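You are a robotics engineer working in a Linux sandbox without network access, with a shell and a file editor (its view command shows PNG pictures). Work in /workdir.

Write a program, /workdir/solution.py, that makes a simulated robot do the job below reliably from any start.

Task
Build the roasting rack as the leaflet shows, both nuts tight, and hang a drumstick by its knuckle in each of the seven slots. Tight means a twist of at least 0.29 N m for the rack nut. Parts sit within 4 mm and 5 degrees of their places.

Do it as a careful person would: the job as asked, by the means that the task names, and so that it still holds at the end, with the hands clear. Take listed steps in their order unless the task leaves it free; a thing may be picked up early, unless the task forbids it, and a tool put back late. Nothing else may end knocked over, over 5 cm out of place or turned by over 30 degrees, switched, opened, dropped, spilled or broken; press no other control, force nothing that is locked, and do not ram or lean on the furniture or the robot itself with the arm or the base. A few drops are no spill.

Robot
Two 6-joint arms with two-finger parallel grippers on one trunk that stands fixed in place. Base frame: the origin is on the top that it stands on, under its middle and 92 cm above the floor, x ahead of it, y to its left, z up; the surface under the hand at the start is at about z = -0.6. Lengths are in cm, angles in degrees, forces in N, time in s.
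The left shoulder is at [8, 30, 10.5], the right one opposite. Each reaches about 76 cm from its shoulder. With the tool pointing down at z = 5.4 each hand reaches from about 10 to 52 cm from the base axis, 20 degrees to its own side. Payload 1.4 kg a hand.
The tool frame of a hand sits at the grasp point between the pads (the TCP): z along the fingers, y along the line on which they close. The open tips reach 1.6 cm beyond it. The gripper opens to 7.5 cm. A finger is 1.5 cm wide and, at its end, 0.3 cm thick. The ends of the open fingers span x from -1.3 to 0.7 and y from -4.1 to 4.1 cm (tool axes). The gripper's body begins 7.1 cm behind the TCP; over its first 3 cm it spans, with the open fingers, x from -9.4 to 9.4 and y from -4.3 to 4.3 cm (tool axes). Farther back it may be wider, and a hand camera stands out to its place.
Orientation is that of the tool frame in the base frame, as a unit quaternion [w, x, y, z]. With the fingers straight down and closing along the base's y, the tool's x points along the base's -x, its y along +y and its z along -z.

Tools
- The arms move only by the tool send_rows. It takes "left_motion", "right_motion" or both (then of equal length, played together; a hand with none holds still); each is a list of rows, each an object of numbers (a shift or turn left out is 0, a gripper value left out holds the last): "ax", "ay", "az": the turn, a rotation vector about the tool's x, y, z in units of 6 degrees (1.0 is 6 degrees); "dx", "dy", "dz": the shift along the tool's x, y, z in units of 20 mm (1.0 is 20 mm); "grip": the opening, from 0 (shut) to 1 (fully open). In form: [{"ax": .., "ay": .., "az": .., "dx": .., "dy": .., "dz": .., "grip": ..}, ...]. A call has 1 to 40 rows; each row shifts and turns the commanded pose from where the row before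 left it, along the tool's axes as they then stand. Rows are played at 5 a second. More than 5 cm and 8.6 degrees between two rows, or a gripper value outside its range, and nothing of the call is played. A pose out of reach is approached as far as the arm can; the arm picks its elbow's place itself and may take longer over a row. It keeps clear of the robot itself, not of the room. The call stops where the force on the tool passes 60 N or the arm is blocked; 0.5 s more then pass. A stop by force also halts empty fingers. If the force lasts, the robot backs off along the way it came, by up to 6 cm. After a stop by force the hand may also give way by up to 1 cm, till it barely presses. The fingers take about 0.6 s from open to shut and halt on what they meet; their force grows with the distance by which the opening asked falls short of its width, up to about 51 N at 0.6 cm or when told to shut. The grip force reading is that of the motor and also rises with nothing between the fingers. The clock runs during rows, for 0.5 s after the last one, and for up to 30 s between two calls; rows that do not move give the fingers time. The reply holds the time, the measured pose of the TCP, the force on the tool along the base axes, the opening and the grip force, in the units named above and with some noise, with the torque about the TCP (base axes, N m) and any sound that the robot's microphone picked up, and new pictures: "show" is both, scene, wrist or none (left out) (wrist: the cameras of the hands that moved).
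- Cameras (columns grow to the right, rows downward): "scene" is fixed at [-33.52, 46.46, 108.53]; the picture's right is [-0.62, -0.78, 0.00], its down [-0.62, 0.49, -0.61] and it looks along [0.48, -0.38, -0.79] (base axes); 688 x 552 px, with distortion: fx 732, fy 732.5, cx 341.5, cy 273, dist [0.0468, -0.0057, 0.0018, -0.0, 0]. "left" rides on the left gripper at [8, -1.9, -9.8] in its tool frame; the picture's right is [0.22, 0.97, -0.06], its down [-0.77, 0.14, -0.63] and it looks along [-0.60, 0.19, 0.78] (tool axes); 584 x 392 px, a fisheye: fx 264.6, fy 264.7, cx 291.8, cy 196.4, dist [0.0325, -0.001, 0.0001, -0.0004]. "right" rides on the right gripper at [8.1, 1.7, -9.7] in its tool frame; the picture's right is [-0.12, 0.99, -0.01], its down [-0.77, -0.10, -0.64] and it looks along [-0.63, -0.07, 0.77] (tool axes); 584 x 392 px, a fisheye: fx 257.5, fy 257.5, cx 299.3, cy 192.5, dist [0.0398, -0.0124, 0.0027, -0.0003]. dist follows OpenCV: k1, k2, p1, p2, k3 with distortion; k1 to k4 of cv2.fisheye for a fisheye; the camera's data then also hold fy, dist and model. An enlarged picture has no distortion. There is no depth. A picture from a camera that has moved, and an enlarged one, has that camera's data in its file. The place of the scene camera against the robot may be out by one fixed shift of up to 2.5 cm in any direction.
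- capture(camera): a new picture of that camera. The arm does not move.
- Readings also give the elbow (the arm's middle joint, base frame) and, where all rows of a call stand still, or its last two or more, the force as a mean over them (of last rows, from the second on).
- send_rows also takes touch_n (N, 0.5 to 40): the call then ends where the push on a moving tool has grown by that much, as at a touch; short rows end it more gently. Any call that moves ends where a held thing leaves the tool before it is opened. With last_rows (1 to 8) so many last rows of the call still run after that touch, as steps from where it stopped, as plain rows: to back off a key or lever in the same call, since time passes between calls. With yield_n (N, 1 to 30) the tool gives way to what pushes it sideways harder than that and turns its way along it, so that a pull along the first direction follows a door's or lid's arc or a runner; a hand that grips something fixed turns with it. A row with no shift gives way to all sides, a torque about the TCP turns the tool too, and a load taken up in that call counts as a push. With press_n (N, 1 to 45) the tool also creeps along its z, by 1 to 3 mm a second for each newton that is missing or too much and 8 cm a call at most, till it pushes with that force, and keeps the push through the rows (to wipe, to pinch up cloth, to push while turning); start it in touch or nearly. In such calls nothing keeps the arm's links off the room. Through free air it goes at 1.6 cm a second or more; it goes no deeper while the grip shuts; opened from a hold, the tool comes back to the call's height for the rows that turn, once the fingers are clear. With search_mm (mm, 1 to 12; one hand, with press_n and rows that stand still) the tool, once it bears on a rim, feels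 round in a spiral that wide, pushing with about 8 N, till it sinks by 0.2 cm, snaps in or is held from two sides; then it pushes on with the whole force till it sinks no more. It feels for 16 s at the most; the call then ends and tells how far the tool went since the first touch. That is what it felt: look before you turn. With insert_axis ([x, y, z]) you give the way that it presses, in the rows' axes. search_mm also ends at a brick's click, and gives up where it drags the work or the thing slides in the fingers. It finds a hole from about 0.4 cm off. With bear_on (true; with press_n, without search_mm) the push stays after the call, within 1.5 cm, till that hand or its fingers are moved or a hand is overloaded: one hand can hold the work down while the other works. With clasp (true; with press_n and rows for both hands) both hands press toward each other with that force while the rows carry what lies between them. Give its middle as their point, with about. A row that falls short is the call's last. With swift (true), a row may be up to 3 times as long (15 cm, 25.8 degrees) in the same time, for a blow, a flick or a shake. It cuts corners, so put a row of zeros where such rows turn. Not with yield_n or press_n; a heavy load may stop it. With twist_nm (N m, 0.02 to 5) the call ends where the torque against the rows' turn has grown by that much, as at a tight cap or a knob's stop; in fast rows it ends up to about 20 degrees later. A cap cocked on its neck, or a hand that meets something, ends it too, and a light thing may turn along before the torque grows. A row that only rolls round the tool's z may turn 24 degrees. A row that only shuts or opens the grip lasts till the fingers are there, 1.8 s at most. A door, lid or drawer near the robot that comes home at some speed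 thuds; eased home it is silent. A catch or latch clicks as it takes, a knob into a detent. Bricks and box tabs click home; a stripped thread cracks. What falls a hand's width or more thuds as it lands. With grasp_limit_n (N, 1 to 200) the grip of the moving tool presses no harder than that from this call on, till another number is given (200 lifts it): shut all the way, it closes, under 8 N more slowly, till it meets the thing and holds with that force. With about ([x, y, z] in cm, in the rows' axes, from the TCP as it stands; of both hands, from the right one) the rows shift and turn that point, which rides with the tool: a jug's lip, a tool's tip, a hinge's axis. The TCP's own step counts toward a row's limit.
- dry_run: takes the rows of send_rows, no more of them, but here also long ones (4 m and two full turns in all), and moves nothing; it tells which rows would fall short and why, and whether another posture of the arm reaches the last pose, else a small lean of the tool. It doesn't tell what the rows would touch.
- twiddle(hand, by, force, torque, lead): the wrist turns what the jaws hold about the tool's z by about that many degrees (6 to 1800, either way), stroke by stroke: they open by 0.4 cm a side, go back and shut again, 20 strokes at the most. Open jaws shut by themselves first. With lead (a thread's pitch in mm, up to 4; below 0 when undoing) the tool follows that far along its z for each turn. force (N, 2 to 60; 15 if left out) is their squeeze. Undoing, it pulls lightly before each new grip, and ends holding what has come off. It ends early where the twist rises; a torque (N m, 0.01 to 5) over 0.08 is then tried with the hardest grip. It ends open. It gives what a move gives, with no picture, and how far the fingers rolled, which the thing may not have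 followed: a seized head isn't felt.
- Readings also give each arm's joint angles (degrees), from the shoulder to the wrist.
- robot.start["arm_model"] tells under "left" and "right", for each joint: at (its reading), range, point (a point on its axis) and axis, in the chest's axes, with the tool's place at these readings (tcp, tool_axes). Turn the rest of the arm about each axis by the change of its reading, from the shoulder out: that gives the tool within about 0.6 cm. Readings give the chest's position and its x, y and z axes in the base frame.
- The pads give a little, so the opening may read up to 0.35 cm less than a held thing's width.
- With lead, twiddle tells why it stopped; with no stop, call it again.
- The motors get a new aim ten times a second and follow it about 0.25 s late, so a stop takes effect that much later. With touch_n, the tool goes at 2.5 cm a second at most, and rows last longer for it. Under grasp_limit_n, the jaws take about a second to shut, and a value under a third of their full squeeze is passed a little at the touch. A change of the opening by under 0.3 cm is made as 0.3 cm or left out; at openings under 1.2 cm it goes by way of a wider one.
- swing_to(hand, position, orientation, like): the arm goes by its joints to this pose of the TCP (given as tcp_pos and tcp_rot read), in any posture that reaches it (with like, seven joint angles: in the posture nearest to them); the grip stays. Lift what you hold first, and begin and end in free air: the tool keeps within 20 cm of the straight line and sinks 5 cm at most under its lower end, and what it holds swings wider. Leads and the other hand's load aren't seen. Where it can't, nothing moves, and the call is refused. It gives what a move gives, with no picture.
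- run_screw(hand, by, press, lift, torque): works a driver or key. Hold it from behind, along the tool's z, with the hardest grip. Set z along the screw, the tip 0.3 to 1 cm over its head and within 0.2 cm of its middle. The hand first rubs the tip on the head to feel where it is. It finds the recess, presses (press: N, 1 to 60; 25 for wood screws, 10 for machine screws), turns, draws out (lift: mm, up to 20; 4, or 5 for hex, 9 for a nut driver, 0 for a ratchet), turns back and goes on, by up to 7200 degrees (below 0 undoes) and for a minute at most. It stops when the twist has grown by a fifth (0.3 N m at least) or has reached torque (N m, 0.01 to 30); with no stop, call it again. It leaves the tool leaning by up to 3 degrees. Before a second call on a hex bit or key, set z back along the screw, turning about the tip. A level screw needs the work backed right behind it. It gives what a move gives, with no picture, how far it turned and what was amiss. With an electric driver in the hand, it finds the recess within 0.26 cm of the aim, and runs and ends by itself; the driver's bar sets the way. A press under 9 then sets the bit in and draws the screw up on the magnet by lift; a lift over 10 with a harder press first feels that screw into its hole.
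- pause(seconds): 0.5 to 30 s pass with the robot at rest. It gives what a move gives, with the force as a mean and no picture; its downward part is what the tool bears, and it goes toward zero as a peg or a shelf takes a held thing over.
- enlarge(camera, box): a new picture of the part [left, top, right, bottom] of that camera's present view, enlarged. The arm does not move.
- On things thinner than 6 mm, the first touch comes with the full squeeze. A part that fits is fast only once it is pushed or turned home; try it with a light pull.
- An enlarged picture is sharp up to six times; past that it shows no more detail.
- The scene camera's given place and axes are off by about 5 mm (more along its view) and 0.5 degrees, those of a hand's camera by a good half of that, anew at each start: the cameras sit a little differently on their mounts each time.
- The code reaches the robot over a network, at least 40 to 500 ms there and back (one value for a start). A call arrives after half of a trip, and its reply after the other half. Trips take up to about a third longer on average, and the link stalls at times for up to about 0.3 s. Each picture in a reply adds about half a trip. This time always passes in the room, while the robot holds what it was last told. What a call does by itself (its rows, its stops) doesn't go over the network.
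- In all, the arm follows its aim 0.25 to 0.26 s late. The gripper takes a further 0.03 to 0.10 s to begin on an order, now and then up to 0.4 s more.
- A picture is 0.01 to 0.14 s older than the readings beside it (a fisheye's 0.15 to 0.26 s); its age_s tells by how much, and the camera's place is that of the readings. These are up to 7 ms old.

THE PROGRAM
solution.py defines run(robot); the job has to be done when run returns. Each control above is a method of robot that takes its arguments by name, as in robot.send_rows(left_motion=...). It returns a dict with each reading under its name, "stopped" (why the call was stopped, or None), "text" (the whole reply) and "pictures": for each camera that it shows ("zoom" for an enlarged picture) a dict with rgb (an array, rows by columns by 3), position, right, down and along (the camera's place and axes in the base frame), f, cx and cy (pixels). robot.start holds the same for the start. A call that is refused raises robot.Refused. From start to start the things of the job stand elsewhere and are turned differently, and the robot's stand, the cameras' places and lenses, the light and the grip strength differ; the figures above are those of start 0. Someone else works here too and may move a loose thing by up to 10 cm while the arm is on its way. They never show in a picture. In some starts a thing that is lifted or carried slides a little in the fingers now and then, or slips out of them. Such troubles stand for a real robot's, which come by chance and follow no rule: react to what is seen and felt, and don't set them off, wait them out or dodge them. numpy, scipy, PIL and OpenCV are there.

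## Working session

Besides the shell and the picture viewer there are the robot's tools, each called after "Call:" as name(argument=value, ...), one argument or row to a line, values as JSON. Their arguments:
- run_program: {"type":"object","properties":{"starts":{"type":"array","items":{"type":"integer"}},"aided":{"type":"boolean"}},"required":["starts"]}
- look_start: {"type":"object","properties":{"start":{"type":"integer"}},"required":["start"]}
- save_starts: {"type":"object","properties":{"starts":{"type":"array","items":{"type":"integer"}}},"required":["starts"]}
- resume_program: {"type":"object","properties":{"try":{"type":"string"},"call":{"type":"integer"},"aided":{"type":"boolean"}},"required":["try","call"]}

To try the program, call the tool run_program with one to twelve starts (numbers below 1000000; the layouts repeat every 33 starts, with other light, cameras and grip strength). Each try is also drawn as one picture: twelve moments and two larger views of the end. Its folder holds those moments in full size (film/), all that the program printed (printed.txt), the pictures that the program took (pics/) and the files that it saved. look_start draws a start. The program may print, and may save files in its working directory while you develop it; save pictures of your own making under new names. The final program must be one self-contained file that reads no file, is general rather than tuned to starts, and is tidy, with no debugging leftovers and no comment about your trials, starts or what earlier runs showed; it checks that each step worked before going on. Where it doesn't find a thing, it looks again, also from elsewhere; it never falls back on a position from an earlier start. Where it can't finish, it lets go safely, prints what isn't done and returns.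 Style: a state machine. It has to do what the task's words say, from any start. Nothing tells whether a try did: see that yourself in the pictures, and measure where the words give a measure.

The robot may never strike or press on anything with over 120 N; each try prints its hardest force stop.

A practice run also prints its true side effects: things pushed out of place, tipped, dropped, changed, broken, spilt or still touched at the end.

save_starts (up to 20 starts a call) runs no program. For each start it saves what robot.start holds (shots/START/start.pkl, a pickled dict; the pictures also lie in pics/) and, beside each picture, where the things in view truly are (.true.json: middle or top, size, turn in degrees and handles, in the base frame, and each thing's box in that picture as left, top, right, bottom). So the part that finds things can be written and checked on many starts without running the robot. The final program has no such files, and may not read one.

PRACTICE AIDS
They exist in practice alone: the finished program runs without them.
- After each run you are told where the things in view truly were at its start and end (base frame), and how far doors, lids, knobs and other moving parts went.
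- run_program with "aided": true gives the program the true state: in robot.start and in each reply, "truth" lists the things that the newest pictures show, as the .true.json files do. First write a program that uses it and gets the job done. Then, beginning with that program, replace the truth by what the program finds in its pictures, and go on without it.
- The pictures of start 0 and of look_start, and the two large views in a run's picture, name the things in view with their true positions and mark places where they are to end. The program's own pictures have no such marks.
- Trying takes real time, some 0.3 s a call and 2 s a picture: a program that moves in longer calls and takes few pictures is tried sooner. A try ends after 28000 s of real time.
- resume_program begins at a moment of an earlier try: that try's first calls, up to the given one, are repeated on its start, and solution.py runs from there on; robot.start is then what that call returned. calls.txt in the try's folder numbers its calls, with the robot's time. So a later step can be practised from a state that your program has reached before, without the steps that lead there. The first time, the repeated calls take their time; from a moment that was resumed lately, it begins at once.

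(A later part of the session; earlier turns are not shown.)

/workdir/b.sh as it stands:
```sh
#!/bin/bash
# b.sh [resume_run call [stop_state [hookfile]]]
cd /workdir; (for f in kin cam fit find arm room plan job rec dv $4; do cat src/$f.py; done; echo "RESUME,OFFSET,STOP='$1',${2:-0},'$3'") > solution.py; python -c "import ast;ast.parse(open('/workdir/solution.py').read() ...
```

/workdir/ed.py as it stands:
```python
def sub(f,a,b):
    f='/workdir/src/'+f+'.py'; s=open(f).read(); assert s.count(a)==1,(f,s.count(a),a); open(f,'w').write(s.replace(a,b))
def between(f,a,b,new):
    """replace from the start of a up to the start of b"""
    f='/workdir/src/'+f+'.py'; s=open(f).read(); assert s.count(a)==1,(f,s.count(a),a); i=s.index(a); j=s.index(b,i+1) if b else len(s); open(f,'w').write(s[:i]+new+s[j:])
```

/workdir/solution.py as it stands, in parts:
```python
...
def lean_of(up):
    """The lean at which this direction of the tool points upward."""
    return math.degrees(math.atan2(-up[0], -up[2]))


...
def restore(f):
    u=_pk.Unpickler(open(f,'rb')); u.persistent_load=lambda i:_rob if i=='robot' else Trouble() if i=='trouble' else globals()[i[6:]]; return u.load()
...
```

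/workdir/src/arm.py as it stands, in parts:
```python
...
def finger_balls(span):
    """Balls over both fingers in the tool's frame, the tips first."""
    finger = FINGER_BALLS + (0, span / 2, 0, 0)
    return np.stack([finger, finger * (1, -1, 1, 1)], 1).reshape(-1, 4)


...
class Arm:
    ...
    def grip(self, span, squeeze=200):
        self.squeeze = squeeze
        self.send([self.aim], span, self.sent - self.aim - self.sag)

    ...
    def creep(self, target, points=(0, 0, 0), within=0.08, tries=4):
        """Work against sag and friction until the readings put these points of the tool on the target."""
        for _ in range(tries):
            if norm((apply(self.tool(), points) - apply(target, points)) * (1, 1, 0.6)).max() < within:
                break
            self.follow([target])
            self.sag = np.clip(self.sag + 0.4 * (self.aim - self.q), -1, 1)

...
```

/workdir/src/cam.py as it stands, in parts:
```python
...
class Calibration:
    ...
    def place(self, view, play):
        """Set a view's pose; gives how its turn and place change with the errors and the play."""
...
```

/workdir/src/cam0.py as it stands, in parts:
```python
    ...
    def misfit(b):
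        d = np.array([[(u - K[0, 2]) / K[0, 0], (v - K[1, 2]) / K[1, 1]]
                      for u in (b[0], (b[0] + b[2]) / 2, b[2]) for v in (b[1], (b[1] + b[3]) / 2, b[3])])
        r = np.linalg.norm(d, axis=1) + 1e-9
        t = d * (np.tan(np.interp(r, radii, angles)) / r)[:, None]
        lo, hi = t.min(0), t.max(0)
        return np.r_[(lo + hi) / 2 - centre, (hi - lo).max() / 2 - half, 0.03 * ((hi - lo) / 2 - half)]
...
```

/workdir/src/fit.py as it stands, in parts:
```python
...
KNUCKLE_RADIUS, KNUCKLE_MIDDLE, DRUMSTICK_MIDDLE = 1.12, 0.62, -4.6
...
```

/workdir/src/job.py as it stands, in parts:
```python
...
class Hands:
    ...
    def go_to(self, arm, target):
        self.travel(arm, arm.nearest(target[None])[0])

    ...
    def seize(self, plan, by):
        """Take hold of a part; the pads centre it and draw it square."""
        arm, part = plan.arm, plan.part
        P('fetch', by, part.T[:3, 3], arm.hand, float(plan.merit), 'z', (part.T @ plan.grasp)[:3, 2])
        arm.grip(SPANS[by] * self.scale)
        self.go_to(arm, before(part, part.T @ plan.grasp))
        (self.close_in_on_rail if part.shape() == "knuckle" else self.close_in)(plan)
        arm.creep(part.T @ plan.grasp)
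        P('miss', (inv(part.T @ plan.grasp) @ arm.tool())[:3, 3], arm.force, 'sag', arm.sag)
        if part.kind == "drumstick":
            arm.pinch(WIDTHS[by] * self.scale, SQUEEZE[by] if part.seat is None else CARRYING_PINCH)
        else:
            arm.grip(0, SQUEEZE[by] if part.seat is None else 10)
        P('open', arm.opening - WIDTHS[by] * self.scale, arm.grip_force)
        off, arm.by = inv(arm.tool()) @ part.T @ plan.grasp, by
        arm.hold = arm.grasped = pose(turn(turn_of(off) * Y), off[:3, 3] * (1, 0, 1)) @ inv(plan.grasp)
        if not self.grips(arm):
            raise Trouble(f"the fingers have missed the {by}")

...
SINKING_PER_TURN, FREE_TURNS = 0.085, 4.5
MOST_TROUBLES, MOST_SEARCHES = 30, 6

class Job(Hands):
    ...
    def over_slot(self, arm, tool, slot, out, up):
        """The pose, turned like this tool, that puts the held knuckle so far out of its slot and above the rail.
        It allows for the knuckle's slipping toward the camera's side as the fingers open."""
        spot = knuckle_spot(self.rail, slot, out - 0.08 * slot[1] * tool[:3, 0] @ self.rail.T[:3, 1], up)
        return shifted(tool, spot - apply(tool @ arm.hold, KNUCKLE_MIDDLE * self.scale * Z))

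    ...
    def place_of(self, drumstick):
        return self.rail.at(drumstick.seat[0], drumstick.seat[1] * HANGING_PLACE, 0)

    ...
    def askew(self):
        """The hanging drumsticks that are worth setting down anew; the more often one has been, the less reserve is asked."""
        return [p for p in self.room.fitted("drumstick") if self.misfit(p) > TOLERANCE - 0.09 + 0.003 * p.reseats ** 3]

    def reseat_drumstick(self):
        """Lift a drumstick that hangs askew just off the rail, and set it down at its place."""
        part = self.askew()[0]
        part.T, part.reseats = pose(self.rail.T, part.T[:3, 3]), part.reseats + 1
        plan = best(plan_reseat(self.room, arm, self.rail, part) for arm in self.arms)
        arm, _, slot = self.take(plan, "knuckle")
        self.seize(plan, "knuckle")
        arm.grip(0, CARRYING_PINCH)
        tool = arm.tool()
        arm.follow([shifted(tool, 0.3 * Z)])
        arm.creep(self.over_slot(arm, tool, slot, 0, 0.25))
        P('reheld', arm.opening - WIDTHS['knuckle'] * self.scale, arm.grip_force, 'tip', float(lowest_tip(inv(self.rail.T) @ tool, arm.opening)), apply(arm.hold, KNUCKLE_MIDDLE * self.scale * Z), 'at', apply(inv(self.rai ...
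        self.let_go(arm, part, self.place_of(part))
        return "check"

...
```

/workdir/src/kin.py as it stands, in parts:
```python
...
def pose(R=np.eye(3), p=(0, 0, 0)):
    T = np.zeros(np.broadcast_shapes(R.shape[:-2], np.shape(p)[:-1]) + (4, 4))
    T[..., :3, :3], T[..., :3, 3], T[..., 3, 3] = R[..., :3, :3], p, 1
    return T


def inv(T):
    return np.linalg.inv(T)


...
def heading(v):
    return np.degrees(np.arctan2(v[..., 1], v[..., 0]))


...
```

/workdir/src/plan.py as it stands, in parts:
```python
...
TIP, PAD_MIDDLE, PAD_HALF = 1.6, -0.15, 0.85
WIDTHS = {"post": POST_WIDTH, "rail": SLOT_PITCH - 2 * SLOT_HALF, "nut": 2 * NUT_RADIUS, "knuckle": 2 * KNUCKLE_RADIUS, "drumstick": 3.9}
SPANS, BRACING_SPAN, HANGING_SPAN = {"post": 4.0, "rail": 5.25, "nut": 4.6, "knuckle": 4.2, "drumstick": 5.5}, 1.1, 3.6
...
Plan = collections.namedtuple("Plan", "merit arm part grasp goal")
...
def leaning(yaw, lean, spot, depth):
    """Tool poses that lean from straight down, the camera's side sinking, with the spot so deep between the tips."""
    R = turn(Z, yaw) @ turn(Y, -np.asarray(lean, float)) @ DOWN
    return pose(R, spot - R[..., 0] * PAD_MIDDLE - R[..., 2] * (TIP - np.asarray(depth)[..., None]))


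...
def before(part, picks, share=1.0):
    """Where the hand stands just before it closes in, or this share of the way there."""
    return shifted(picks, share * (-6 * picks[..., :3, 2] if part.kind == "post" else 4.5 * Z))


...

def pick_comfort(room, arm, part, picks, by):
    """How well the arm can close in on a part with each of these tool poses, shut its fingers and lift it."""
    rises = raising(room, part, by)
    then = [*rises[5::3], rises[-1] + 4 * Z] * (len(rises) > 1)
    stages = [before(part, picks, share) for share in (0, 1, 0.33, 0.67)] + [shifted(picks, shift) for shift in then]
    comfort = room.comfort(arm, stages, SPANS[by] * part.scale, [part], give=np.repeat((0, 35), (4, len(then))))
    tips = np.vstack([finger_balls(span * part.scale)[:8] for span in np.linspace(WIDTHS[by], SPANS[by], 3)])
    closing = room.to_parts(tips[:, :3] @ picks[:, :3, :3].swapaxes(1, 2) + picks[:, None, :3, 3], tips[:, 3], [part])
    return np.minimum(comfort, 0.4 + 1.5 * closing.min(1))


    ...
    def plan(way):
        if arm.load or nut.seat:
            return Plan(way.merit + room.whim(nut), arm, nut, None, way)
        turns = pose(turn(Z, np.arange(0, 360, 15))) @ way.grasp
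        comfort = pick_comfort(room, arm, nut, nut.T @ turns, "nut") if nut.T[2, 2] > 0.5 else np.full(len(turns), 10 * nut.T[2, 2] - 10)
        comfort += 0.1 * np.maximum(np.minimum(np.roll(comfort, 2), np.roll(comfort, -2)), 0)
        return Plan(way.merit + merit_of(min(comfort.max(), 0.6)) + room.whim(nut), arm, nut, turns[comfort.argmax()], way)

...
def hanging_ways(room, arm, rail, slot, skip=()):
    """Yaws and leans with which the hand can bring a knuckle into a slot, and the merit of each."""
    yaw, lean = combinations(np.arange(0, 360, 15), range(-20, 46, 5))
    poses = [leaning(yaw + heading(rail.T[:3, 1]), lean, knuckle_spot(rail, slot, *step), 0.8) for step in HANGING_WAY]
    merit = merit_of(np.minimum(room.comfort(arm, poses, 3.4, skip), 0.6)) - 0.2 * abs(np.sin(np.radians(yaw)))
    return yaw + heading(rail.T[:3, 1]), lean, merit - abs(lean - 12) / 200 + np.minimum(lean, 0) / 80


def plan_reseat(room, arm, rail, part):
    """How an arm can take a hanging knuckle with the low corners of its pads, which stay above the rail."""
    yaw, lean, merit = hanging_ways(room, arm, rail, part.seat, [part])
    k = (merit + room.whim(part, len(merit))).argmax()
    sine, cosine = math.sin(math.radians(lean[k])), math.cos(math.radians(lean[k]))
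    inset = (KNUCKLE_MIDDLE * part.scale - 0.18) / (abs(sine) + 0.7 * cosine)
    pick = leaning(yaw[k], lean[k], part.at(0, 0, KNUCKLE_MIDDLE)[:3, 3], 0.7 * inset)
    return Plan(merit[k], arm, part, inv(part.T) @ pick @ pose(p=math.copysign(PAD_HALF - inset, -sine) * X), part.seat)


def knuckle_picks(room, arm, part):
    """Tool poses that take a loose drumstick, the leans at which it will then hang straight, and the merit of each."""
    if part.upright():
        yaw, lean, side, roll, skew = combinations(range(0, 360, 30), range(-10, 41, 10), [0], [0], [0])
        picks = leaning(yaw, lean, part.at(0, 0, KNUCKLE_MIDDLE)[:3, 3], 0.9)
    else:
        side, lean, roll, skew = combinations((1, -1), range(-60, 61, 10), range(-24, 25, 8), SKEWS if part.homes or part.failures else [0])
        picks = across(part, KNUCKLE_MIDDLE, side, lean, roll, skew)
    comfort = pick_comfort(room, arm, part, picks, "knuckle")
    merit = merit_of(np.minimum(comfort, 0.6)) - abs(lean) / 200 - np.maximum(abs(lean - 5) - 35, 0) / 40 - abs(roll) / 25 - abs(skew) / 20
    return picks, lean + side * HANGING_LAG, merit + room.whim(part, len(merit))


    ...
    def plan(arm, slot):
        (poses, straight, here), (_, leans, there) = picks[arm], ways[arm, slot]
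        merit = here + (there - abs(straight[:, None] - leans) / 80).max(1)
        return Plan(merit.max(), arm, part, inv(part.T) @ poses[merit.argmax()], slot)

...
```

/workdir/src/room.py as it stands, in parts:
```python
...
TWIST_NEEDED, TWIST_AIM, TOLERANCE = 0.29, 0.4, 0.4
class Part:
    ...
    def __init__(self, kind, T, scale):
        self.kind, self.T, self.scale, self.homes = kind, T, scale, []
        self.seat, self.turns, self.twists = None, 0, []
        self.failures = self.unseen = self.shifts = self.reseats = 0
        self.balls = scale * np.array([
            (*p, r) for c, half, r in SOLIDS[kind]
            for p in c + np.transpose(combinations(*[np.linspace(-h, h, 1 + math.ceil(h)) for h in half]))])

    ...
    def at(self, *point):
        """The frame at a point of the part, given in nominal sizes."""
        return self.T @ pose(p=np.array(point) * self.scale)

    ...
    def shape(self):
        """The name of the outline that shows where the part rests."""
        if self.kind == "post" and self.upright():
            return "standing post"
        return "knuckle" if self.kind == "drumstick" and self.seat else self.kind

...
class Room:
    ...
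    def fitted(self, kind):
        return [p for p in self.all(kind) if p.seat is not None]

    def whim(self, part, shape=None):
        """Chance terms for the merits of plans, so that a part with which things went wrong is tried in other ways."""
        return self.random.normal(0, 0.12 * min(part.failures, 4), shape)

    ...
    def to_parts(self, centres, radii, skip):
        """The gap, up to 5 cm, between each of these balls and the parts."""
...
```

View /workdir/runs/041_start152/fit152.jpg

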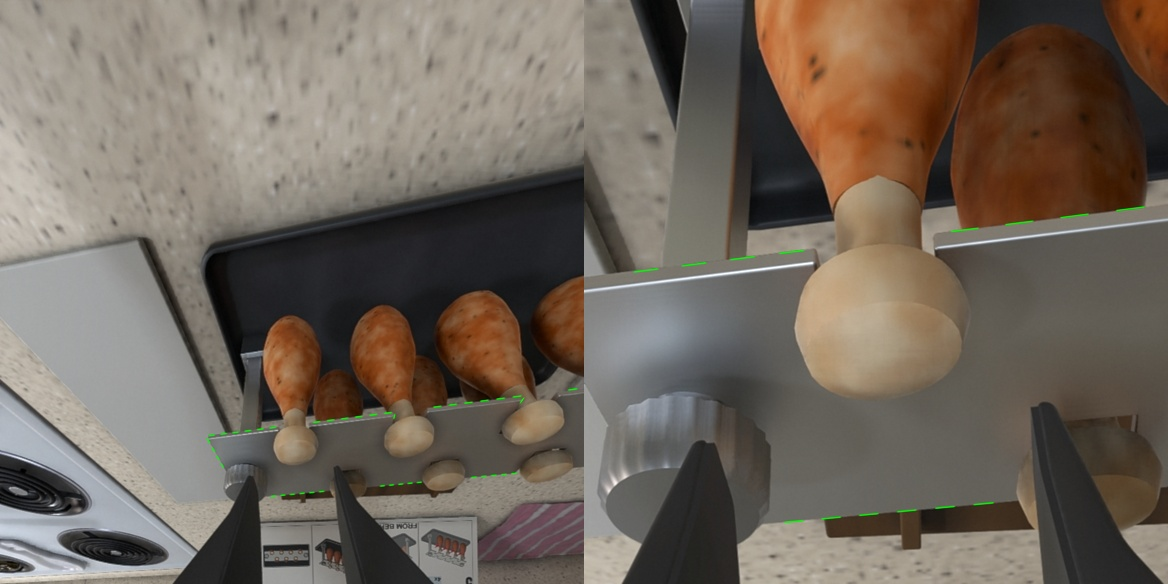

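```bash
cd /workdir && cat > /tmp/e.py <<'E'
import sys; sys.path.insert(0,'/workdir')
from ed import *
between('plan','def plan_reseat(','def knuckle_picks(','''def plan_reseat(room, arm, rail, part):
    """How an arm can take a hanging knuckle with the low corners of its pads, which stay above the rail."""
    yaw, lean, merit = hanging_ways(room, arm, rail, part.seat, [part])
    sine, cosine = np.sin(np.radians(lean)), np.cos(np.radians(lean))
    inset = (KNUCKLE_MIDDLE * part.scale - 0.18) / (abs(sine) + 0.7 * cosine)
    aside = pose(p=np.outer(np.copysign(PAD_HALF - inset, -sine), X))
    picks = leaning(yaw, lean, part.at(0, 0, KNUCKLE_MIDDLE)[:3, 3], 0.7 * inset) @ aside
    merit += np.minimum(tip_gap(room, part, picks, [HANGING_SPAN]) - 0.3, 0) + room.whim(part, len(merit))
    return Plan(merit.max(), arm, part, inv(part.T) @ picks[merit.argmax()], part.seat)


''')
sub('plan','''def pick_comfort(''','''def tip_gap(room, part, picks, spans):
    """How far the fingertips stay from the other parts in each of these tool poses, at any of these spans."""
    tips = np.vstack([finger_balls(span * part.scale)[:8] for span in spans])
    centres = tips[:, :3] @ picks[:, :3, :3].swapaxes(1, 2) + picks[:, None, :3, 3]
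    return room.to_parts(centres, tips[:, 3], [part]).min(1)


def pick_comfort(''')
sub('plan','''    tips = np.vstack([finger_balls(span * part.scale)[:8] for span in np.linspace(WIDTHS[by], SPANS[by], 3)])
    closing = room.to_parts(tips[:, :3] @ picks[:, :3, :3].swapaxes(1, 2) + picks[:, None, :3, 3], tips[:, 3], [part])
    return np.minimum(comfort, 0.4 + 1.5 * closing.min(1))
''','''    return np.minimum(comfort, 0.4 + 1.5 * tip_gap(room, part, picks, np.linspace(WIDTHS[by], SPANS[by], 3)))
''')
sub('room',"self.failures = self.unseen = self.shifts = self.reseats = 0","self.failures = self.unseen = self.shifts = self.reseats = self.skid = 0")
sub('job',"return [p for p in self.room.fitted(\"drumstick\") if self.misfit(p) > TOLERANCE - 0.09 + 0.003 * p.reseats ** 3]",
"""return [p for p in self.room.fitted("drumstick")
                if p.reseats < MOST_RESEATS and self.misfit(p) > TOLERANCE - np.interp(p.reseats, (1, 4), (0.09, 0.03))]""")
sub('job',"MOST_TROUBLES, MOST_SEARCHES = 30, 6","MOST_TROUBLES, MOST_SEARCHES, MOST_RESEATS = 30, 6, 8")
sub('job','''        """Lift a drumstick that hangs askew just off the rail, and set it down at its place."""
        part = self.askew()[0]
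''','''        """Lift a drumstick that hangs askew just off the rail, and set it down again, allowing for its skid outward."""
        part = self.askew()[0]
        outward = part.seat[1] * (inv(self.place_of(part)) @ part.T)[1, 3]
        part.skid = np.clip(part.skid + outward / 2, -0.1, 0.25) if part.reseats else 0.12
''')
sub('job',"arm.creep(self.over_slot(arm, tool, slot, 0, 0.25))","arm.creep(self.over_slot(arm, tool, slot, -part.skid, 0.25))")
sub('job','''        arm.grip(SPANS[by] * self.scale)
        self.go_to(arm, before(part, part.T @ plan.grasp))
        (self.close_in_on_rail if part.shape() == "knuckle" else self.close_in)(plan)
''','''        hanging = part.shape() == "knuckle"
        arm.grip((HANGING_SPAN if hanging else SPANS[by]) * self.scale)
        self.go_to(arm, before(part, part.T @ plan.grasp))
        (self.close_in_on_rail if hanging else self.close_in)(plan)
''')
E
python /tmp/e.py; cat ed.py; grep -n "def knuckle_picks" src/plan.py; ./b.sh; sed -n 1,25p t_sk.py; ls runs/041_start152/ck_9*; grep -n "def finger_balls" -A12 src/kin.py
```

```text
def sub(f,a,b):
    f='/workdir/src/'+f+'.py'; s=open(f).read(); assert s.count(a)==1,(f,s.count(a),a); open(f,'w').write(s.replace(a,b))
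def between(f,a,b,new):
    """replace from the start of a up to the start of b"""
    f='/workdir/src/'+f+'.py'; s=open(f).read(); assert s.count(a)==1,(f,s.count(a),a); i=s.index(a); j=s.index(b,i+1) if b else len(s); open(f,'w').write(s[:i]+new+s[j:])
250:def knuckle_picks(room, arm, part):
import sys
exec(open('/workdir/drop.py').read().replace("\nif __name__=='__main__'","\nif 0"))
_before=before
class E(D):
    def choose(s):
        global before
        p=s.fallen; out=[]
        def ev(skews,rolls,leans,along=KNUCKLE_MIDDLE,by='knuckle'):
            side,lean,roll,skew=combinations((1,-1),leans,rolls,skews)
            picks=across(p,along,side,lean,roll); c=p.at(0,0,along)[:3,3]
            picks=pose(p=c)@pose(turn(Z,skew))@pose(p=-c)@picks
            ok=lowest_tip(picks,4.2)>-0.6
            return max(pick_comfort(s.room,a,p,picks[ok],by).max() for a in s.arms)
        L=range(-60,61,10)
        out=[ev([0],range(-24,25,8),L)]
        if out[0]<0.25:
            out+=[ev([0],range(-48,49,8),L),ev([0],range(-24,25,8),range(-90,91,10)),ev([-12,0,12],range(-24,25,8),L),ev([-24,-12,0,12,24],range(-24,25,8),L),ev(range(-45,46,15),range(-48,49,12),L),ev([0],range(-40,41,8),range(-70,71,10),-7.,'drumstick'),ev(range(-45,46,15),range(-48,49,12),L,-7.,'drumstick')]
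            before=lambda part,picks,share=1.:shifted(picks,-4.5*share*picks[...,:3,2])
            out+=[ev([0],range(-24,25,8),L),ev([-24,-12,0,12,24],range(-48,49,8),range(-90,91,10)),ev(range(-45,46,15),range(-48,49,12),range(-90,91,10),-7.,'drumstick')]
            before=_before
        s.out=out
for n in sys.argv[1:]:
    import io
    with contextlib.redirect_stdout(io.StringIO()): J=test(int(n),E)
    print(n,J.note,'|',*['%.2f'%x for x in J.out],'*'*(len(J.out)>1),flush=True)
runs/041_start152/ck_902.pkl
runs/041_start152/ck_92.pkl
runs/041_start152/ck_943.pkl
runs/041_start152/ck_956.pkl
runs/041_start152/ck_979.pkl
runs/041_start152/ck_991.pkl
```

```bash
cd /workdir && cat > t_rs.py <<'E'
import os,sys
os.chdir('/tmp'); exec(open('/workdir/solution.py').read())
class R: Refused=KeyError; log=[0]
_rob=R()
for f in ['041_start152/ck_956','041_start147/ck_1221','041_start155/ck_1002','041_start151/ck_1180']:
    import glob
    d,n=f.split('/ck_'); c=min(glob.glob('/workdir/runs/%s/ck_*'%d),key=lambda x:abs(int(x.split('ck_')[1][:-4])-int(n)))
    J=restore(c); p=J.askew()[0]; p.T=pose(J.rail.T,p.T[:3,3])
    for a in J.arms:
        pl=plan_reseat(J.room,a,J.rail,p); T=p.T@pl.grasp
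        print(f,p.seat,a.hand,'%.2f'%pl.merit,'yaw',int(heading((inv(J.rail.T)@T)[:3,1])),'lean',int(lean_of(T[2,:3])),[float(round(tip_gap(J.room,p,T[None],[s])[0],2)) for s in (4.2,3.6,3.2)])
print(finger_balls(3.6)[:8])
E
python t_rs.py; cat src/kin.py
```

```text
041_start152/ck_956 (8.7, -1) left 0.36 yaw 150 lean 40 [0.33, 0.34, 0.34]
041_start152/ck_956 (8.7, -1) right 0.52 yaw -180 lean 14 [0.07, 0.24, 0.3]
041_start147/ck_1221 (8.7, -1) left -10.37 yaw 105 lean 45 [0.43, 0.44, 0.45]
041_start147/ck_1221 (8.7, -1) right 0.08 yaw -165 lean 25 [-0.07, 0.23, 0.43]
041_start155/ck_1002 (-8.7, -1) left 0.41 yaw 120 lean 14 [0.32, 0.37, 0.37]
041_start155/ck_1002 (-8.7, -1) right 0.39 yaw -120 lean 20 [0.38, 0.39, 0.4]
041_start151/ck_1180 (8.7, -1) left 0.34 yaw 135 lean 34 [0.37, 0.37, 0.38]
041_start151/ck_1180 (8.7, -1) right 0.53 yaw 165 lean 15 [0.34, 0.34, 0.35]
[[-0.6   1.95  1.2   0.4 ]
 [-0.6  -1.95  1.2   0.4 ]
 [ 0.3   1.95  1.2   0.4 ]
 [ 0.3  -1.95  1.2   0.4 ]
 [-1.3   2.25  0.    0.55]
 [-1.3  -2.25  0.    0.55]
 [ 0.2   2.25  0.    0.55]
 [ 0.2  -2.25  0.    0.55]]
import collections
import contextlib
import copy
import functools
import math

import cv2
import numpy as np
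from scipy import linalg, ndimage, optimize, spatial
from scipy.spatial.transform import Rotation

# ---------------------------------------------------------------- geometry
X, Y, Z = np.eye(3)
DOWN = np.diag([-1.0, 1.0, -1.0])


def norm(v):
    return np.linalg.norm(v, axis=-1)


def unit(v):
    return np.asarray(v, float) / np.maximum(norm(v), 1e-12)[..., None]


def turn(axis, angle=1.0):
    """Rotation matrices of the rotation vectors axis * angle, in degrees."""
    w = np.radians(np.asarray(axis, float) * np.asarray(angle, float)[..., None])
    return Rotation.from_rotvec(w.reshape(-1, 3)).as_matrix().reshape(w.shape + (3,))


def turn_of(R):
    return np.degrees(Rotation.from_matrix(R[..., :3, :3]).as_rotvec())


def pose(R=np.eye(3), p=(0, 0, 0)):
    T = np.zeros(np.broadcast_shapes(R.shape[:-2], np.shape(p)[:-1]) + (4, 4))
    T[..., :3, :3], T[..., :3, 3], T[..., 3, 3] = R[..., :3, :3], p, 1
    return T


def inv(T):
    return np.linalg.inv(T)


def apply(T, points):
    return np.asarray(points, float) @ T[:3, :3].T + T[:3, 3]


def shifted(T, d):
    return pose(T, T[..., :3, 3] + d)


def wrap(angle, period=360.0):
    return (angle + period / 2) % period - period / 2


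def heading(v):
    return np.degrees(np.arctan2(v[..., 1], v[..., 0]))


def combinations(*values):
    """Every combination of the given values, as one flat array for each."""
    return [a.ravel() for a in np.meshgrid(*values, indexing="ij")]


def line(A, B, step=1.0, step_deg=5.0):
    """Poses from A, which is left out, straight to B."""
    w, d = turn_of(inv(A) @ B), B[:3, 3] - A[:3, 3]
    shares = np.linspace(0, 1, 1 + max(1, math.ceil(norm(d) / step), math.ceil(norm(w) / step_deg)))[1:]
    return pose(A[:3, :3] @ turn(w, shares), A[:3, 3] + d * shares[:, None])


# -------------------------------------------------------------- kinematics
UPPER, FORE, FORE_RISE = 26.4, math.hypot(24.5, 6.0), math.atan2(6.0, 24.5)
WRIST_DROP, WRIST_TO_TCP = 7.4, np.array([4.4, 0.0, 16.63])
JOINT_AXES = (2, 1, 1, 1, 0, 2)
SIDE = {"left": 1.0, "right": -1.0}
LOW = np.array([-145.0, -50.0, 28.0, -87.5, -87.5, -117.5])
HIGH = np.array([145.0, 115.0, 160.0, 87.5, 87.5, 117.5])


def foot(hand):
    return np.array([6.0, 30.0 * SIDE[hand], 10.5])


def chain(hand, q):
    """Frames at the six joints and the tool, for angles (azimuth, shoulder, elbow, pitch, sway, roll)."""
    angles = np.radians(np.asarray(q) - (0, 0, 90, 90, 0, 0))
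    offsets = (foot(hand), (2, 0, 0), (0, 0, UPPER), (24.5, 0, 6), (0, 0, -WRIST_DROP), (0, 0, 0))
    T, frames = np.eye(4), []
    for k, (offset, axis) in enumerate(zip(offsets, JOINT_AXES)):
        step = np.zeros(angles.shape[:-1] + (4, 4)) + pose(p=offset)
        a, b, sine = (axis + 1) % 3, (axis + 2) % 3, np.sin(angles[..., k])
        step[..., a, a] = step[..., b, b] = np.cos(angles[..., k])
        step[..., b, a], step[..., a, b] = sine, -sine
        T = T @ step
        frames.append(T)
    return frames + [T @ pose(DOWN, DOWN @ WRIST_TO_TCP)]


def forward(hand, q):
    return chain(hand, q)[-1]


def inverse(hand, T):
    """Joint angles for tool poses, whatever the limits; not a number beyond the arm's length."""
    w = T[..., :3, 3] - T[..., :3, :3] @ WRIST_TO_TCP - foot(hand)
    M = turn(Z, -heading(w)) @ T[..., :3, :3] @ DOWN
    pitch = np.arctan2(M[..., 0, 2], M[..., 2, 2])
    sway, roll = -np.arcsin(np.clip(M[..., 1, 2], -1, 1)), np.arctan2(M[..., 1, 0], M[..., 1, 1])
    r, h = norm(w[..., :2]) - 2 + WRIST_DROP * np.sin(pitch), w[..., 2] + WRIST_DROP * np.cos(pitch)
    cosine = (r * r + h * h - UPPER ** 2 - FORE ** 2) / (2 * UPPER * FORE)
    bend = np.arccos(np.where(abs(cosine) < 0.985, cosine, np.nan))
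    shoulder, elbow = np.arctan2(r, h) - np.arctan2(FORE * np.sin(bend), UPPER + FORE * cosine), bend + FORE_RISE
    return np.degrees(np.stack([np.radians(heading(w)), shoulder, elbow, pitch + math.pi - shoulder - elbow, sway, roll], -1))


def slack(q):
    """Degrees left to the nearest joint limit; below zero where the angles are out of reach."""
    return np.nan_to_num(np.minimum(q - LOW, HIGH - q).min(-1), nan=-90.0)


def effort(a, b):
    """Roughly how far the arm has to move between joint angles."""
    return norm((a - b) * (0.8, 0.8, 0.7, 0.5, 0.4, 0.25))


def read_pose(reply, hand):
    w, x, y, z = reply[hand + "_tcp_rot"]
    return pose(Rotation.from_quat([x, y, z, w]).as_matrix(), reply[hand + "_tcp_pos"])
```

```bash
cd /workdir && cat src/arm.py src/find.py
```

```text
# --------------------------------------------------------------------- arms
class Trouble(Exception):
    """A step did not go as planned."""


class Barred(Trouble):
    def __init__(self, arm):
        super().__init__(f"the {arm.hand} arm fell short")
        self.arm = arm


FULL_OPENING = 7.5
FRICTION, STIFFNESS = np.array([0.15, 0.55, 0.52, 0.35, 0.3, 0.27]), np.array([80, 80, 75, 10, 10, 10])
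FINGER_BALLS = np.array([(x, y, z, r) for y, z, r, xs in (
    (0.15, 1.2, 0.4, (-0.6, 0.3)), (0.45, 0, 0.55, (-1.3, 0.2)), (0.85, -1.5, 0.9, (-2.7, -1.4, -0.1)),
    (1.4, -3.3, 1.4, (-4.4, -2.5, -0.6)), (1.8, -5.3, 1.8, (-7, -4, -1))) for x in xs])
HAND_BALLS = np.array([(*p, 1.9) for p in ring(3.3, 7, (-4.4, 0, -8))] + [(-4.4, 0, z, 3.3) for z in (-10, -14, -18)])
N_HAND_BALLS = 2 * len(FINGER_BALLS) + len(HAND_BALLS) + 3
LINK_BALLS = {1: np.array([(0, 0, z, 4.5) for z in (17, 24)]),
              2: np.array([(x, 0, 5.5, 4.2) for x in (2, 8, 14, 20, 24.5)]),
              3: np.array([(0, 0, -6, 4.5), (4, 0, -6, 4.0), (-4, 0, -6, 4.0)])}
WIDE = (0, -0.85), 1.1


def finger_balls(span):
    """Balls over both fingers in the tool's frame, the tips first."""
    finger = FINGER_BALLS + (0, span / 2, 0, 0)
    return np.stack([finger, finger * (1, -1, 1, 1)], 1).reshape(-1, 4)


def dangle(tool, hold):
    """The pose into which a drumstick swings when its knuckle is held lightly."""
    y, knuckle = tool[..., :3, 1], (tool @ hold @ (0, 0, KNUCKLE_MIDDLE, 1))[..., :3]
    x = unit(np.cross(y, Z))
    return pose(np.stack([x, y, np.cross(x, y)], -1), knuckle - KNUCKLE_MIDDLE * np.cross(x, y))


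class Arm:
    """One arm. Its joint angles are those of the motors; its poses are the true ones."""

    def __init__(self, robot, hand, calibration):
        self.robot, self.hand, self.calibration, self.other = robot, hand, calibration, None
        self.lens, self.reply = robot.start["pictures"][hand], robot.start
        self.aim = self.sent = self.q
        self.span, self.squeeze, self.sag, self.play = FULL_OPENING, 200, np.zeros(6), np.zeros(6)
        self.load = self.by = self.hold = self.grasped = self.lift = self.wide = None
        self.rest, self.idle_twists, self.trail, self.refusals = np.array([0.0, -20, 84, 86, 0, 0]), [0.06], [self.aim], []

    @property
    def q(self):
        return inverse(self.hand, read_pose(self.reply, self.hand))

    @property
    def opening(self):
        return self.reply[self.hand + "_opening"]

    @property
    def grip_force(self):
        return self.reply[self.hand + "_finger_force"]

    @property
    def dangling(self):
        return self.load is not None and self.by == "knuckle"

    @property
    def force(self):
        return np.array(self.reply.get(self.hand + "_mean force") or self.reply[self.hand + "_wrist_force"])

    @property
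    def torque(self):
        return np.array(self.reply[self.hand + "_ft_torque"])

    def tool(self, q=None):
        """The tool's pose at these angles, or where it stands."""
        q = self.q if q is None else q
        true = q + self.calibration.offset(self.hand, q) + self.play
        return shifted(forward(self.hand, true), self.calibration.stand(self.hand))

    def angles(self, poses):
        q = inverse(self.hand, shifted(poses, -self.calibration.stand(self.hand))) - self.play
        return q - self.calibration.offset(self.hand, q - self.calibration.offset(self.hand, q))

    def nearest(self, poses, give=15):
        """Joint angles along poses; at a joint's limit the tool keeps its place and turns by up to so many degrees."""
        def misfit(q, target):
            off = inv(target) @ self.tool(q)
            return np.r_[60 * off[:3, 3], turn_of(off) * (1.4, 1, 1)]

        path = np.vstack([self.aim, self.angles(poses)])
        for k in np.nonzero(slack(path[1:]) < 0)[0]:
            guess = np.clip(path[k + 1] if slack(path[k + 1]) > -30 else path[k], LOW, HIGH)
            fit = optimize.least_squares(misfit, guess, bounds=(LOW, HIGH), args=(poses[k],), ftol=1e-3, max_nfev=25)
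            if norm(fit.fun) > give:
                raise Trouble("a pose is out of reach")
            path[k + 1] = fit.x
        return path[1:]

    def balls(self, q, span=None):
        """Centres and radii of balls over the fingers (tips first), hand and links; with no span given also over the load."""
        load = self.load if span is None else None
        eye = self.calibration.camera(self.hand)[:3, 3]
        hand = [finger_balls(max(self.span, self.opening) if span is None else span), HAND_BALLS,
                np.c_[np.linspace(eye + (0.8, 0, -0.7), (2, 0, -12.5), 3), [1.6, 1.4, 1.4]]]
        if load:
            hand.append(np.c_[apply(self.hold, load.balls[:, :3]), load.balls[:, 3]])
        frames, groups = chain(self.hand, q + self.calibration.offset(self.hand, q)), {6: np.vstack(hand), **LINK_BALLS}
        centres = [g[:, :3] @ frames[k][..., :3, :3].swapaxes(-1, -2) + frames[k][..., None, :3, 3] for k, g in groups.items()]
        radii = [g[:, 3] for g in groups.values()]
        if load and self.by == "knuckle":
            hanging = dangle(frames[6], self.hold)
            centres.append(load.balls[:, :3] @ hanging[..., :3, :3].swapaxes(-1, -2) + hanging[..., None, :3, 3])
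            radii.append(load.balls[:, 3])
        return np.concatenate(centres, -2) + self.calibration.stand(self.hand), np.concatenate(radii)

    def send(self, path, span=None, lead=0.0, swift=False):
        """Play a row for each of these joint angles, led by so many degrees; the first row sets the fingers' span."""
        orders = np.vstack([self.sent, np.clip(path + self.sag + lead, LOW - 0.4, HIGH + 0.4)])
        poses, longest = forward(self.hand, orders), np.array([4.8, 8.3]) * (3 if swift else 1)
        poses = np.concatenate([poses[:1]] + [line(a, b, *longest) for a, b in zip(poses, poses[1:])])
        steps = inv(poses[:-1]) @ poses[1:]
        rows = [dict(zip(("ax", "ay", "az", "dx", "dy", "dz"), map(float, r)))
                for r in np.c_[turn_of(steps) / 6, steps[:, :3, 3] / 2]]
        if span is not None:
            self.span, self.trail, rows[0]["grip"] = span, [], float(np.clip(span / FULL_OPENING, 0, 1))
        self.wide = None
        for first in range(0, len(rows), 40):
            self.reply = self.robot.send_rows(swift=swift, grasp_limit_n=self.squeeze,
                                              **{self.hand + "_motion": rows[first:first + 40]})
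            if self.reply["stopped"] or "out of reach" in self.reply["text"]:
                trouble = Trouble(self.reply["stopped"]) if self.reply["stopped"] else Barred(self)
                self.trail += list(path[:effort(np.array(path), self.q).argmin()])
                self.start_afresh(self.reply)
                self.other.start_afresh(self.reply)
                raise trouble
        self.aim, self.sent, self.trail = np.array(path[-1]), orders[-1], [*self.trail, *path][-12:]

    def start_afresh(self, reply):
        """After a call of either arm that ended early, make the pose that is read the one from which the next rows start."""
        self.reply = reply
        self.aim = self.sent = self.q
        with contextlib.suppress(self.robot.Refused):
            self.reply = self.robot.swing_to(hand=self.hand, position=reply[self.hand + "_tcp_pos"],
                                             orientation=reply[self.hand + "_tcp_rot"])

    def back_out(self):
        """Go back along the last stretch of the way."""
        self.send([self.aim, *self.trail[:-13:-1]])

    def wait(self, rows=2):
        self.send([self.aim] * rows, lead=self.sent - self.aim - self.sag)

    def grip(self, span, squeeze=200):
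        self.squeeze = squeeze
        self.send([self.aim], span, self.sent - self.aim - self.sag)

    def pinch(self, width, squeeze):
        """Shut the fingers lightly. They keep the force of their first touch, so it may take some goes from close by."""
        for gap in (0, *(0.38, 0.35, 0.41) * 3):
            if gap:
                self.grip(self.opening + gap, 1)
            for limit in (1, 2, 4):
                self.grip(0, limit)
                if self.opening < width + 0.25:
                    break
            if self.grip_force < squeeze + 1.4 or self.opening > width + 0.3:
                break
        self.squeeze = squeeze

    def sweep(self, way):
        """Go through joint angles, starting and ending each stretch softly."""
        corners, path, speed = np.vstack([self.aim, way]), [], 2.5 if self.load else 4.0
        for a, b in zip(corners, corners[1:]):
            poses = forward(self.hand, np.linspace(a, b, 9))
            steps = inv(poses[:-1]) @ poses[1:]
            length = np.maximum(norm(steps[:, :3, 3]), norm(turn_of(steps)) / 1.8).sum()
            pace = np.minimum(np.arange(1, math.ceil(length / speed) + 3), 3.0)
            pace = np.cumsum(np.minimum(pace, pace[::-1]))
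            path.append(a + np.outer(pace / pace[-1], b - a))
        self.play = np.zeros(6)
        self.send(np.vstack(path))

    def follow(self, poses, swift=False, give=15, press=0.0):
        """Go through poses, each joint led by what its friction holds it back.

        To press, the joints are led so that the tool would sink by so many cm and pushes straight down where it can't."""
        path = self.nearest(np.asarray(poses), give)
        moved = path - np.vstack([[self.q] * 3, path])[:-3]
        rise = (forward(self.hand, path[:, None] + np.eye(6) / 2) - forward(self.hand, path[:, None] - np.eye(6) / 2))[..., 2, 3]
        bearing = rise / STIFFNESS * (-press / (rise ** 2 / STIFFNESS).sum(1))[:, None]
        self.send(path, lead=FRICTION * np.tanh(moved / 0.15) + bearing, swift=swift)

    def slide(self, target, step=1.0, give=15):
        self.follow(line(self.tool(self.aim), target, step), give=give)

    def bear(self, target, press):
        self.slide(target, 0.2)
        self.follow([target] * 4, press=press * np.arange(1, 5) / 4)

    def circle(self, centre, radius, press):
        self.follow(shifted(centre, [*ring(radius, 10, 0)[np.arange(11) % 10], (0, 0, 0)]), press=press)

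    def creep(self, target, points=(0, 0, 0), within=0.08, tries=4):
        """Work against sag and friction until the readings put these points of the tool on the target."""
        for _ in range(tries):
            if norm((apply(self.tool(), points) - apply(target, points)) * (1, 1, 0.6)).max() < within:
                break
            self.follow([target])
            self.sag = np.clip(self.sag + 0.4 * (self.aim - self.q), -1, 1)

    def picture(self, centre, half):
        reply = self.robot.enlarge(camera=self.hand, box=zoom_box(self.lens, centre, half))
        return self.calibration.view(reply["pictures"]["zoom"], self.hand, self.opening)

    def glance(self):
        """A wide picture from where the hand stands; it also tells the joints' play."""
        if self.wide is None:
            self.wide = self.picture(*WIDE)
            self.calibration.locate(self.wide)
            self.play = self.wide.play
        return self.wide

    def look(self, points, margin=1.0):
        """A picture that is enlarged on these points."""
        wide = self.glance()
        seen = apply(inv(wide.T), np.reshape(points, (-1, 3)))
        depth = np.maximum(seen[:, 2:], 0.45 * norm(seen)[:, None])
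        lo, hi = ((seen[:, :2] - margin) / depth).min(0), ((seen[:, :2] + margin) / depth).max(0)
        hi[1] = max(hi[1], 2 * WIDE[0][1] - lo[1])
        view = self.picture((lo + hi) / 2, np.clip((hi - lo).max() / 2, 0.25, 1.4))
        self.calibration.place(view, wide.play)
        view.doubt = wide.doubt
        return view


# ---------------------------------------------------------------- searching
CELL, COUNTER = 0.2, ((2, -75), (62, 55))
# The ways in which a part may rest, and how far it may be from them.
RESTS = {
    "rail": [(pose(p=Z * z), (0.2, 0.2, 0.4, 1, 1, 1)) for z in (2.2, 0.8)],
    "post": [(pose(p=Z * 0.5), (0.2, 0.2, 0.3, 0.1, 0.1, 23)), (pose(turn(Y, 90), (-7, 0, 1.1)), (0.4, 0.4, 0.5, 3, 3, 2))],
    "nut": [(pose(p=Z * 0.4), (0.2, 0.2, 0.4, 0, 0, 0)), (pose(turn(Y, 90), (-0.9, 0, 1.7)), (0.2, 0.2, 0.3, 0, 0, 8))],
    "drumstick": [(pose(turn(Y, 95), (4.5, 0, 1.9)), (0.3, 0.3, 0.4, 3, 3, 3)), (pose(turn(Y, 78), (4.5, 0, 3.7)), (0.4, 0.4, 0.5, 5, 5, 3)),
                  (pose(p=Z * 10.8), (0.5, 0.5, 0.3, 6, 6, 0))],
}


def trust(view, points):
    """How much a view counts at these points: the more, the nearer and the steeper it sees them."""
    shown = cv2.erode(view.shows(points).astype(np.uint8), np.ones((5, 5)))
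    return np.float32(shown * view.eye[2] ** 4 / norm(points - view.eye) ** 6)


def peaks(score, count, apart):
    """Rows and columns of the highest summits that lie so many cm apart."""
    r, c = np.nonzero((score == ndimage.maximum_filter(score, int(2 * apart / CELL))) & (score > 0.1))
    return np.c_[r, c][np.argsort(-score[r, c])[:count]]


def level_slopes(view, points):
    """A view's colour slopes on a level raster."""
    image = blur(sample(view.pixels.colours(), view.project(points)), 0.8)
    return np.dstack([cv2.Sobel(image, cv2.CV_32F, *d, scale=0.3) for d in ((1, 0), (0, 1))])


def level_matches(views, outline, rest, scale, count):
    """Poses in which an outline, as seen from above, lies best on the edges that the views agree on."""
    ends, cues = facing_edges(outline, scale, apply(inv(rest), 300 * Z))
    ends, cues = apply(rest, ends[::1 + len(ends) // 70]), cues[::1 + len(ends) // 70]
    points, slopes, weights = grid(*COUNTER, CELL, np.median(ends[..., 2])), 0, 1e-6
    for view in views:
        weight = trust(view, points)[..., None]
        slopes, weights = slopes + weight * level_slopes(view, points), weights + weight
    slopes, strengths, pad, (rows, cols) = slopes / weights, {}, int(16 / CELL), points.shape[:2]
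    best, best_yaw = np.zeros((2, rows, cols), np.float32)
    for yaw in np.arange(0, 360, 20 / norm(ends[..., :2]).max()):
        turned, score = ends @ turn(Z, yaw).T, np.zeros_like(best)
        ways = np.round(heading(turned[:, 0] - turned[:, 1]) / 15) % 24
        for (c, r, _), way, cue in zip(np.round(turned.mean(1) / CELL).astype(int) + pad, ways, cues):
            if (way, *cue) not in strengths:
                strengths[(way, *cue)] = np.pad(edge_strength(slopes, turn(Z, 15 * way)[:2, 0], cue), pad).astype(np.float32)
            score += strengths[(way, *cue)][r:r + rows, c:c + cols]
        best_yaw[score > best] = yaw
        best = np.maximum(best, score)
    return [pose(turn(Z, best_yaw[r, c]), points[r, c] * (1, 1, 0)) @ rest for r, c in peaks(best / len(ends), count, 2.2)]


def round_matches(views, rest, scale, count):
    """Poses at which the views show a nut's round top, which glints in some and looks dark in others."""
    points, score, weights = grid(*COUNTER, CELL, rest[2, 3] + NUT_HEIGHT * scale), 0, 2e-4
    for view in views:
        slopes, weight = level_slopes(view, points), trust(view, points)
        sides = [ndimage.shift(edge_strength(slopes, unit(np.cross(Z, spoke))[:2], np.zeros(3)), -spoke[1::-1], order=1)
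                 for spoke in ring(1.2 * scale / CELL, 12, 0)]
        score, weights = score + weight * ndimage.maximum_filter(np.sqrt(sides).mean(0) ** 2, 3), weights + weight
    return [shifted(rest, points[r, c] * (1, 1, 0)) for r, c in peaks(score / weights, count, 2.2)]


def upright_matches(views, rest, count):
    """Poses at which the views agree on the two sides of a thin upright bar."""
    floor, scores = grid(*COUNTER, CELL, 0), []
    for z in (4, 7, 10, 12.5):
        points, score, weights = floor + Z * z, 0, 0.3
        for view in views:
            shown = view.shows(points)
            p = points[shown]
            sight = unit(p - view.eye)
            along = unit(view.project(p + Z) - view.project(p))
            sides = [edge_strength(view.pixels.slopes(view.project(p + d * unit(np.cross(sight, Z))), 2), along, np.zeros(3)) for d in (-0.7, 0.7)]
            weight, both = np.zeros((2, *shown.shape))
            weight[shown], both[shown] = np.minimum(3 * norm(sight[:, :2]), 1) * (25 / norm(p - view.eye)) ** 2, np.minimum(*sides)
            score, weights = score + weight * both, weights + weight
        scores.append(score / weights)
    return [shifted(rest, floor[r, c]) for r, c in peaks(np.prod(scores, 0) ** (1 / len(scores)), count, 2.2)]


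def red_matches(views, rest, count):
    """Poses at which the views agree on something red that rises from the counter."""
    floor, score, weights = grid(*COUNTER, CELL, 0), 0, 1e-4
    for view in views:
        redness = view.pixels.colours() @ np.float32(REDDER)
        red = np.float32(redness > np.median(redness) + 0.15)
        for points in (floor + 2.5 * Z, floor + 5 * Z):
            score, weights = score + trust(view, points) * sample(red, view.project(points)), weights + trust(view, points)
    return [shifted(rest, floor[r, c]) for r, c in peaks(blur(score / weights, 5), count, 2.2)]


def best_views(views, points, count=5):
    """The views that show these points whole and largest."""
    return sorted(views, key=lambda v: -v.shows(points).mean() ** 2 * v.f / norm(points.mean(0) - v.eye))[:count]


def confirm(views, shape, guess, scale, spread, scale_spread=0.0):
    points = corners_of(shape, guess, scale)
    return Fit(OUTLINES[shape], best_views(views, points), guess, scale, pose(p=points.mean(0)), spread, scale_spread)


def find_tray(views):
    """Fits of the tray to pairs of sockets; their distance gives the scale of all parts."""
    sockets = [T[:3, 3] for T in level_matches(views, SOCKET, pose(), 1.0, 6)]
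    return [confirm(views, "tray", pose(turn(Z, heading(a - b)), (a + b) / 2), norm(a - b) / (2 * SOCKET_X), (0.1, 0.1, 0, 0, 0, 0.5), 0.01)
            for a in sockets for b in sockets if a[1] < b[1] and abs(norm(a - b) / (2 * SOCKET_X) - 1) < 0.14]


def find(views, kind, scale, count, fallen=False):
    """Fits of a kind of part at the places where it seems to be; one that may have fallen can rest in more ways."""
    fits = []
    for rest, spread in RESTS[kind] if fallen else RESTS[kind][:1]:
        if kind == "post" and rest[2, 2] > 0.7:
            shape, guesses = "standing post", upright_matches(views, rest, count)
        elif kind == "nut" and rest[2, 2] > 0.7:
            shape, guesses = kind, round_matches(views, rest, scale, count)
        elif kind == "drumstick" and rest[2, 2] > 0.7:
            shape, guesses = kind, red_matches(views, pose(p=rest[:3, 3] * scale), count)
        else:
            shape, guesses = kind, level_matches(views, OUTLINES[kind], rest, scale, count)
        if fallen:
            guesses = [confirm(views, shape, guess, scale, spread).T for guess in guesses]
        fits += [confirm(views, shape, guess, scale, spread) for guess in guesses]
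    return fits


def swung(view, pivot, scale):
    """The pose, about its knuckle between the pads, in which a drumstick's meat covers most of what is redder than bone.

    Of poses that do so about equally, it is the straightest."""
    swing, tilt = combinations(range(-80, 121, 4), range(-24, 25, 3))
    poses = pivot @ pose(turn(Y, swing) @ turn(X, 180 + tilt)) @ pose(p=-KNUCKLE_MIDDLE * scale * Z)
    points, normals = (v @ poses[:, :3, :3].swapaxes(1, 2) for v in ((MEAT[:, :3] + MEAT[:, 3:6]) * scale / 2, MEAT[:, 6:9]))
    points += poses[:, None, :3, 3]
    areas = np.maximum((normals * (view.eye - points)).sum(-1), 0) * norm(MEAT[:, 3:5]) / norm(view.eye - points) ** 3
    areas *= view.without([apply(pivot, np.vstack([ring(1.0, 8, Z * z) for z in (-0.5, 0.5)]))]).shows(points)
    meat, bone = (sample(view.pixels.colours() @ np.float32(REDDER), view.project(p)) for p in (points, apply(pivot, ring(0.4, 9, 0))))
    covered = (areas * np.clip((meat - np.median(bone) - 0.13) / 0.06, -1, 1)).sum(1)
    return poses[(np.maximum(covered, 1e-9) * np.exp(-0.6 * np.arccos(np.clip(poses[:, 2, 2], -1, 1)))).argmax()]


def relief(views, floor):
    """Heights of the tall things on a raster: at each cell the level at which the views' patterns agree best."""
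    levels, greys, scores = np.arange(29.0), [blur(v.pixels.tones().mean(-1), 1.2) for v in views], []
    for z in levels:
        points, total, squares, count = floor + Z * z, 0, 0, 0
        for view, grey in zip(views, greys):
            seen = np.float32((trust(view, points) > 0) & (norm(points - view.eye) < 3.2 * (view.eye[2] - z)))
            image = sample(grey, view.project(points))
            detail = image - blur(image, 2)
            detail *= seen / np.sqrt(blur(detail ** 2, 2.5) + 0.02 ** 2)
            total, squares, count = total + detail, squares + detail ** 2, count + seen
        scores.append(blur((total ** 2 - squares) / (count * (count - 1) + 4), 2))
    heights = levels[np.argmax(scores, 0)] * (np.max(scores, 0) > 0.35)
    patches = ndimage.label(heights > 6)[0]
    return heights * (patches > 0) * (np.bincount(patches.ravel())[patches] > 25)
```

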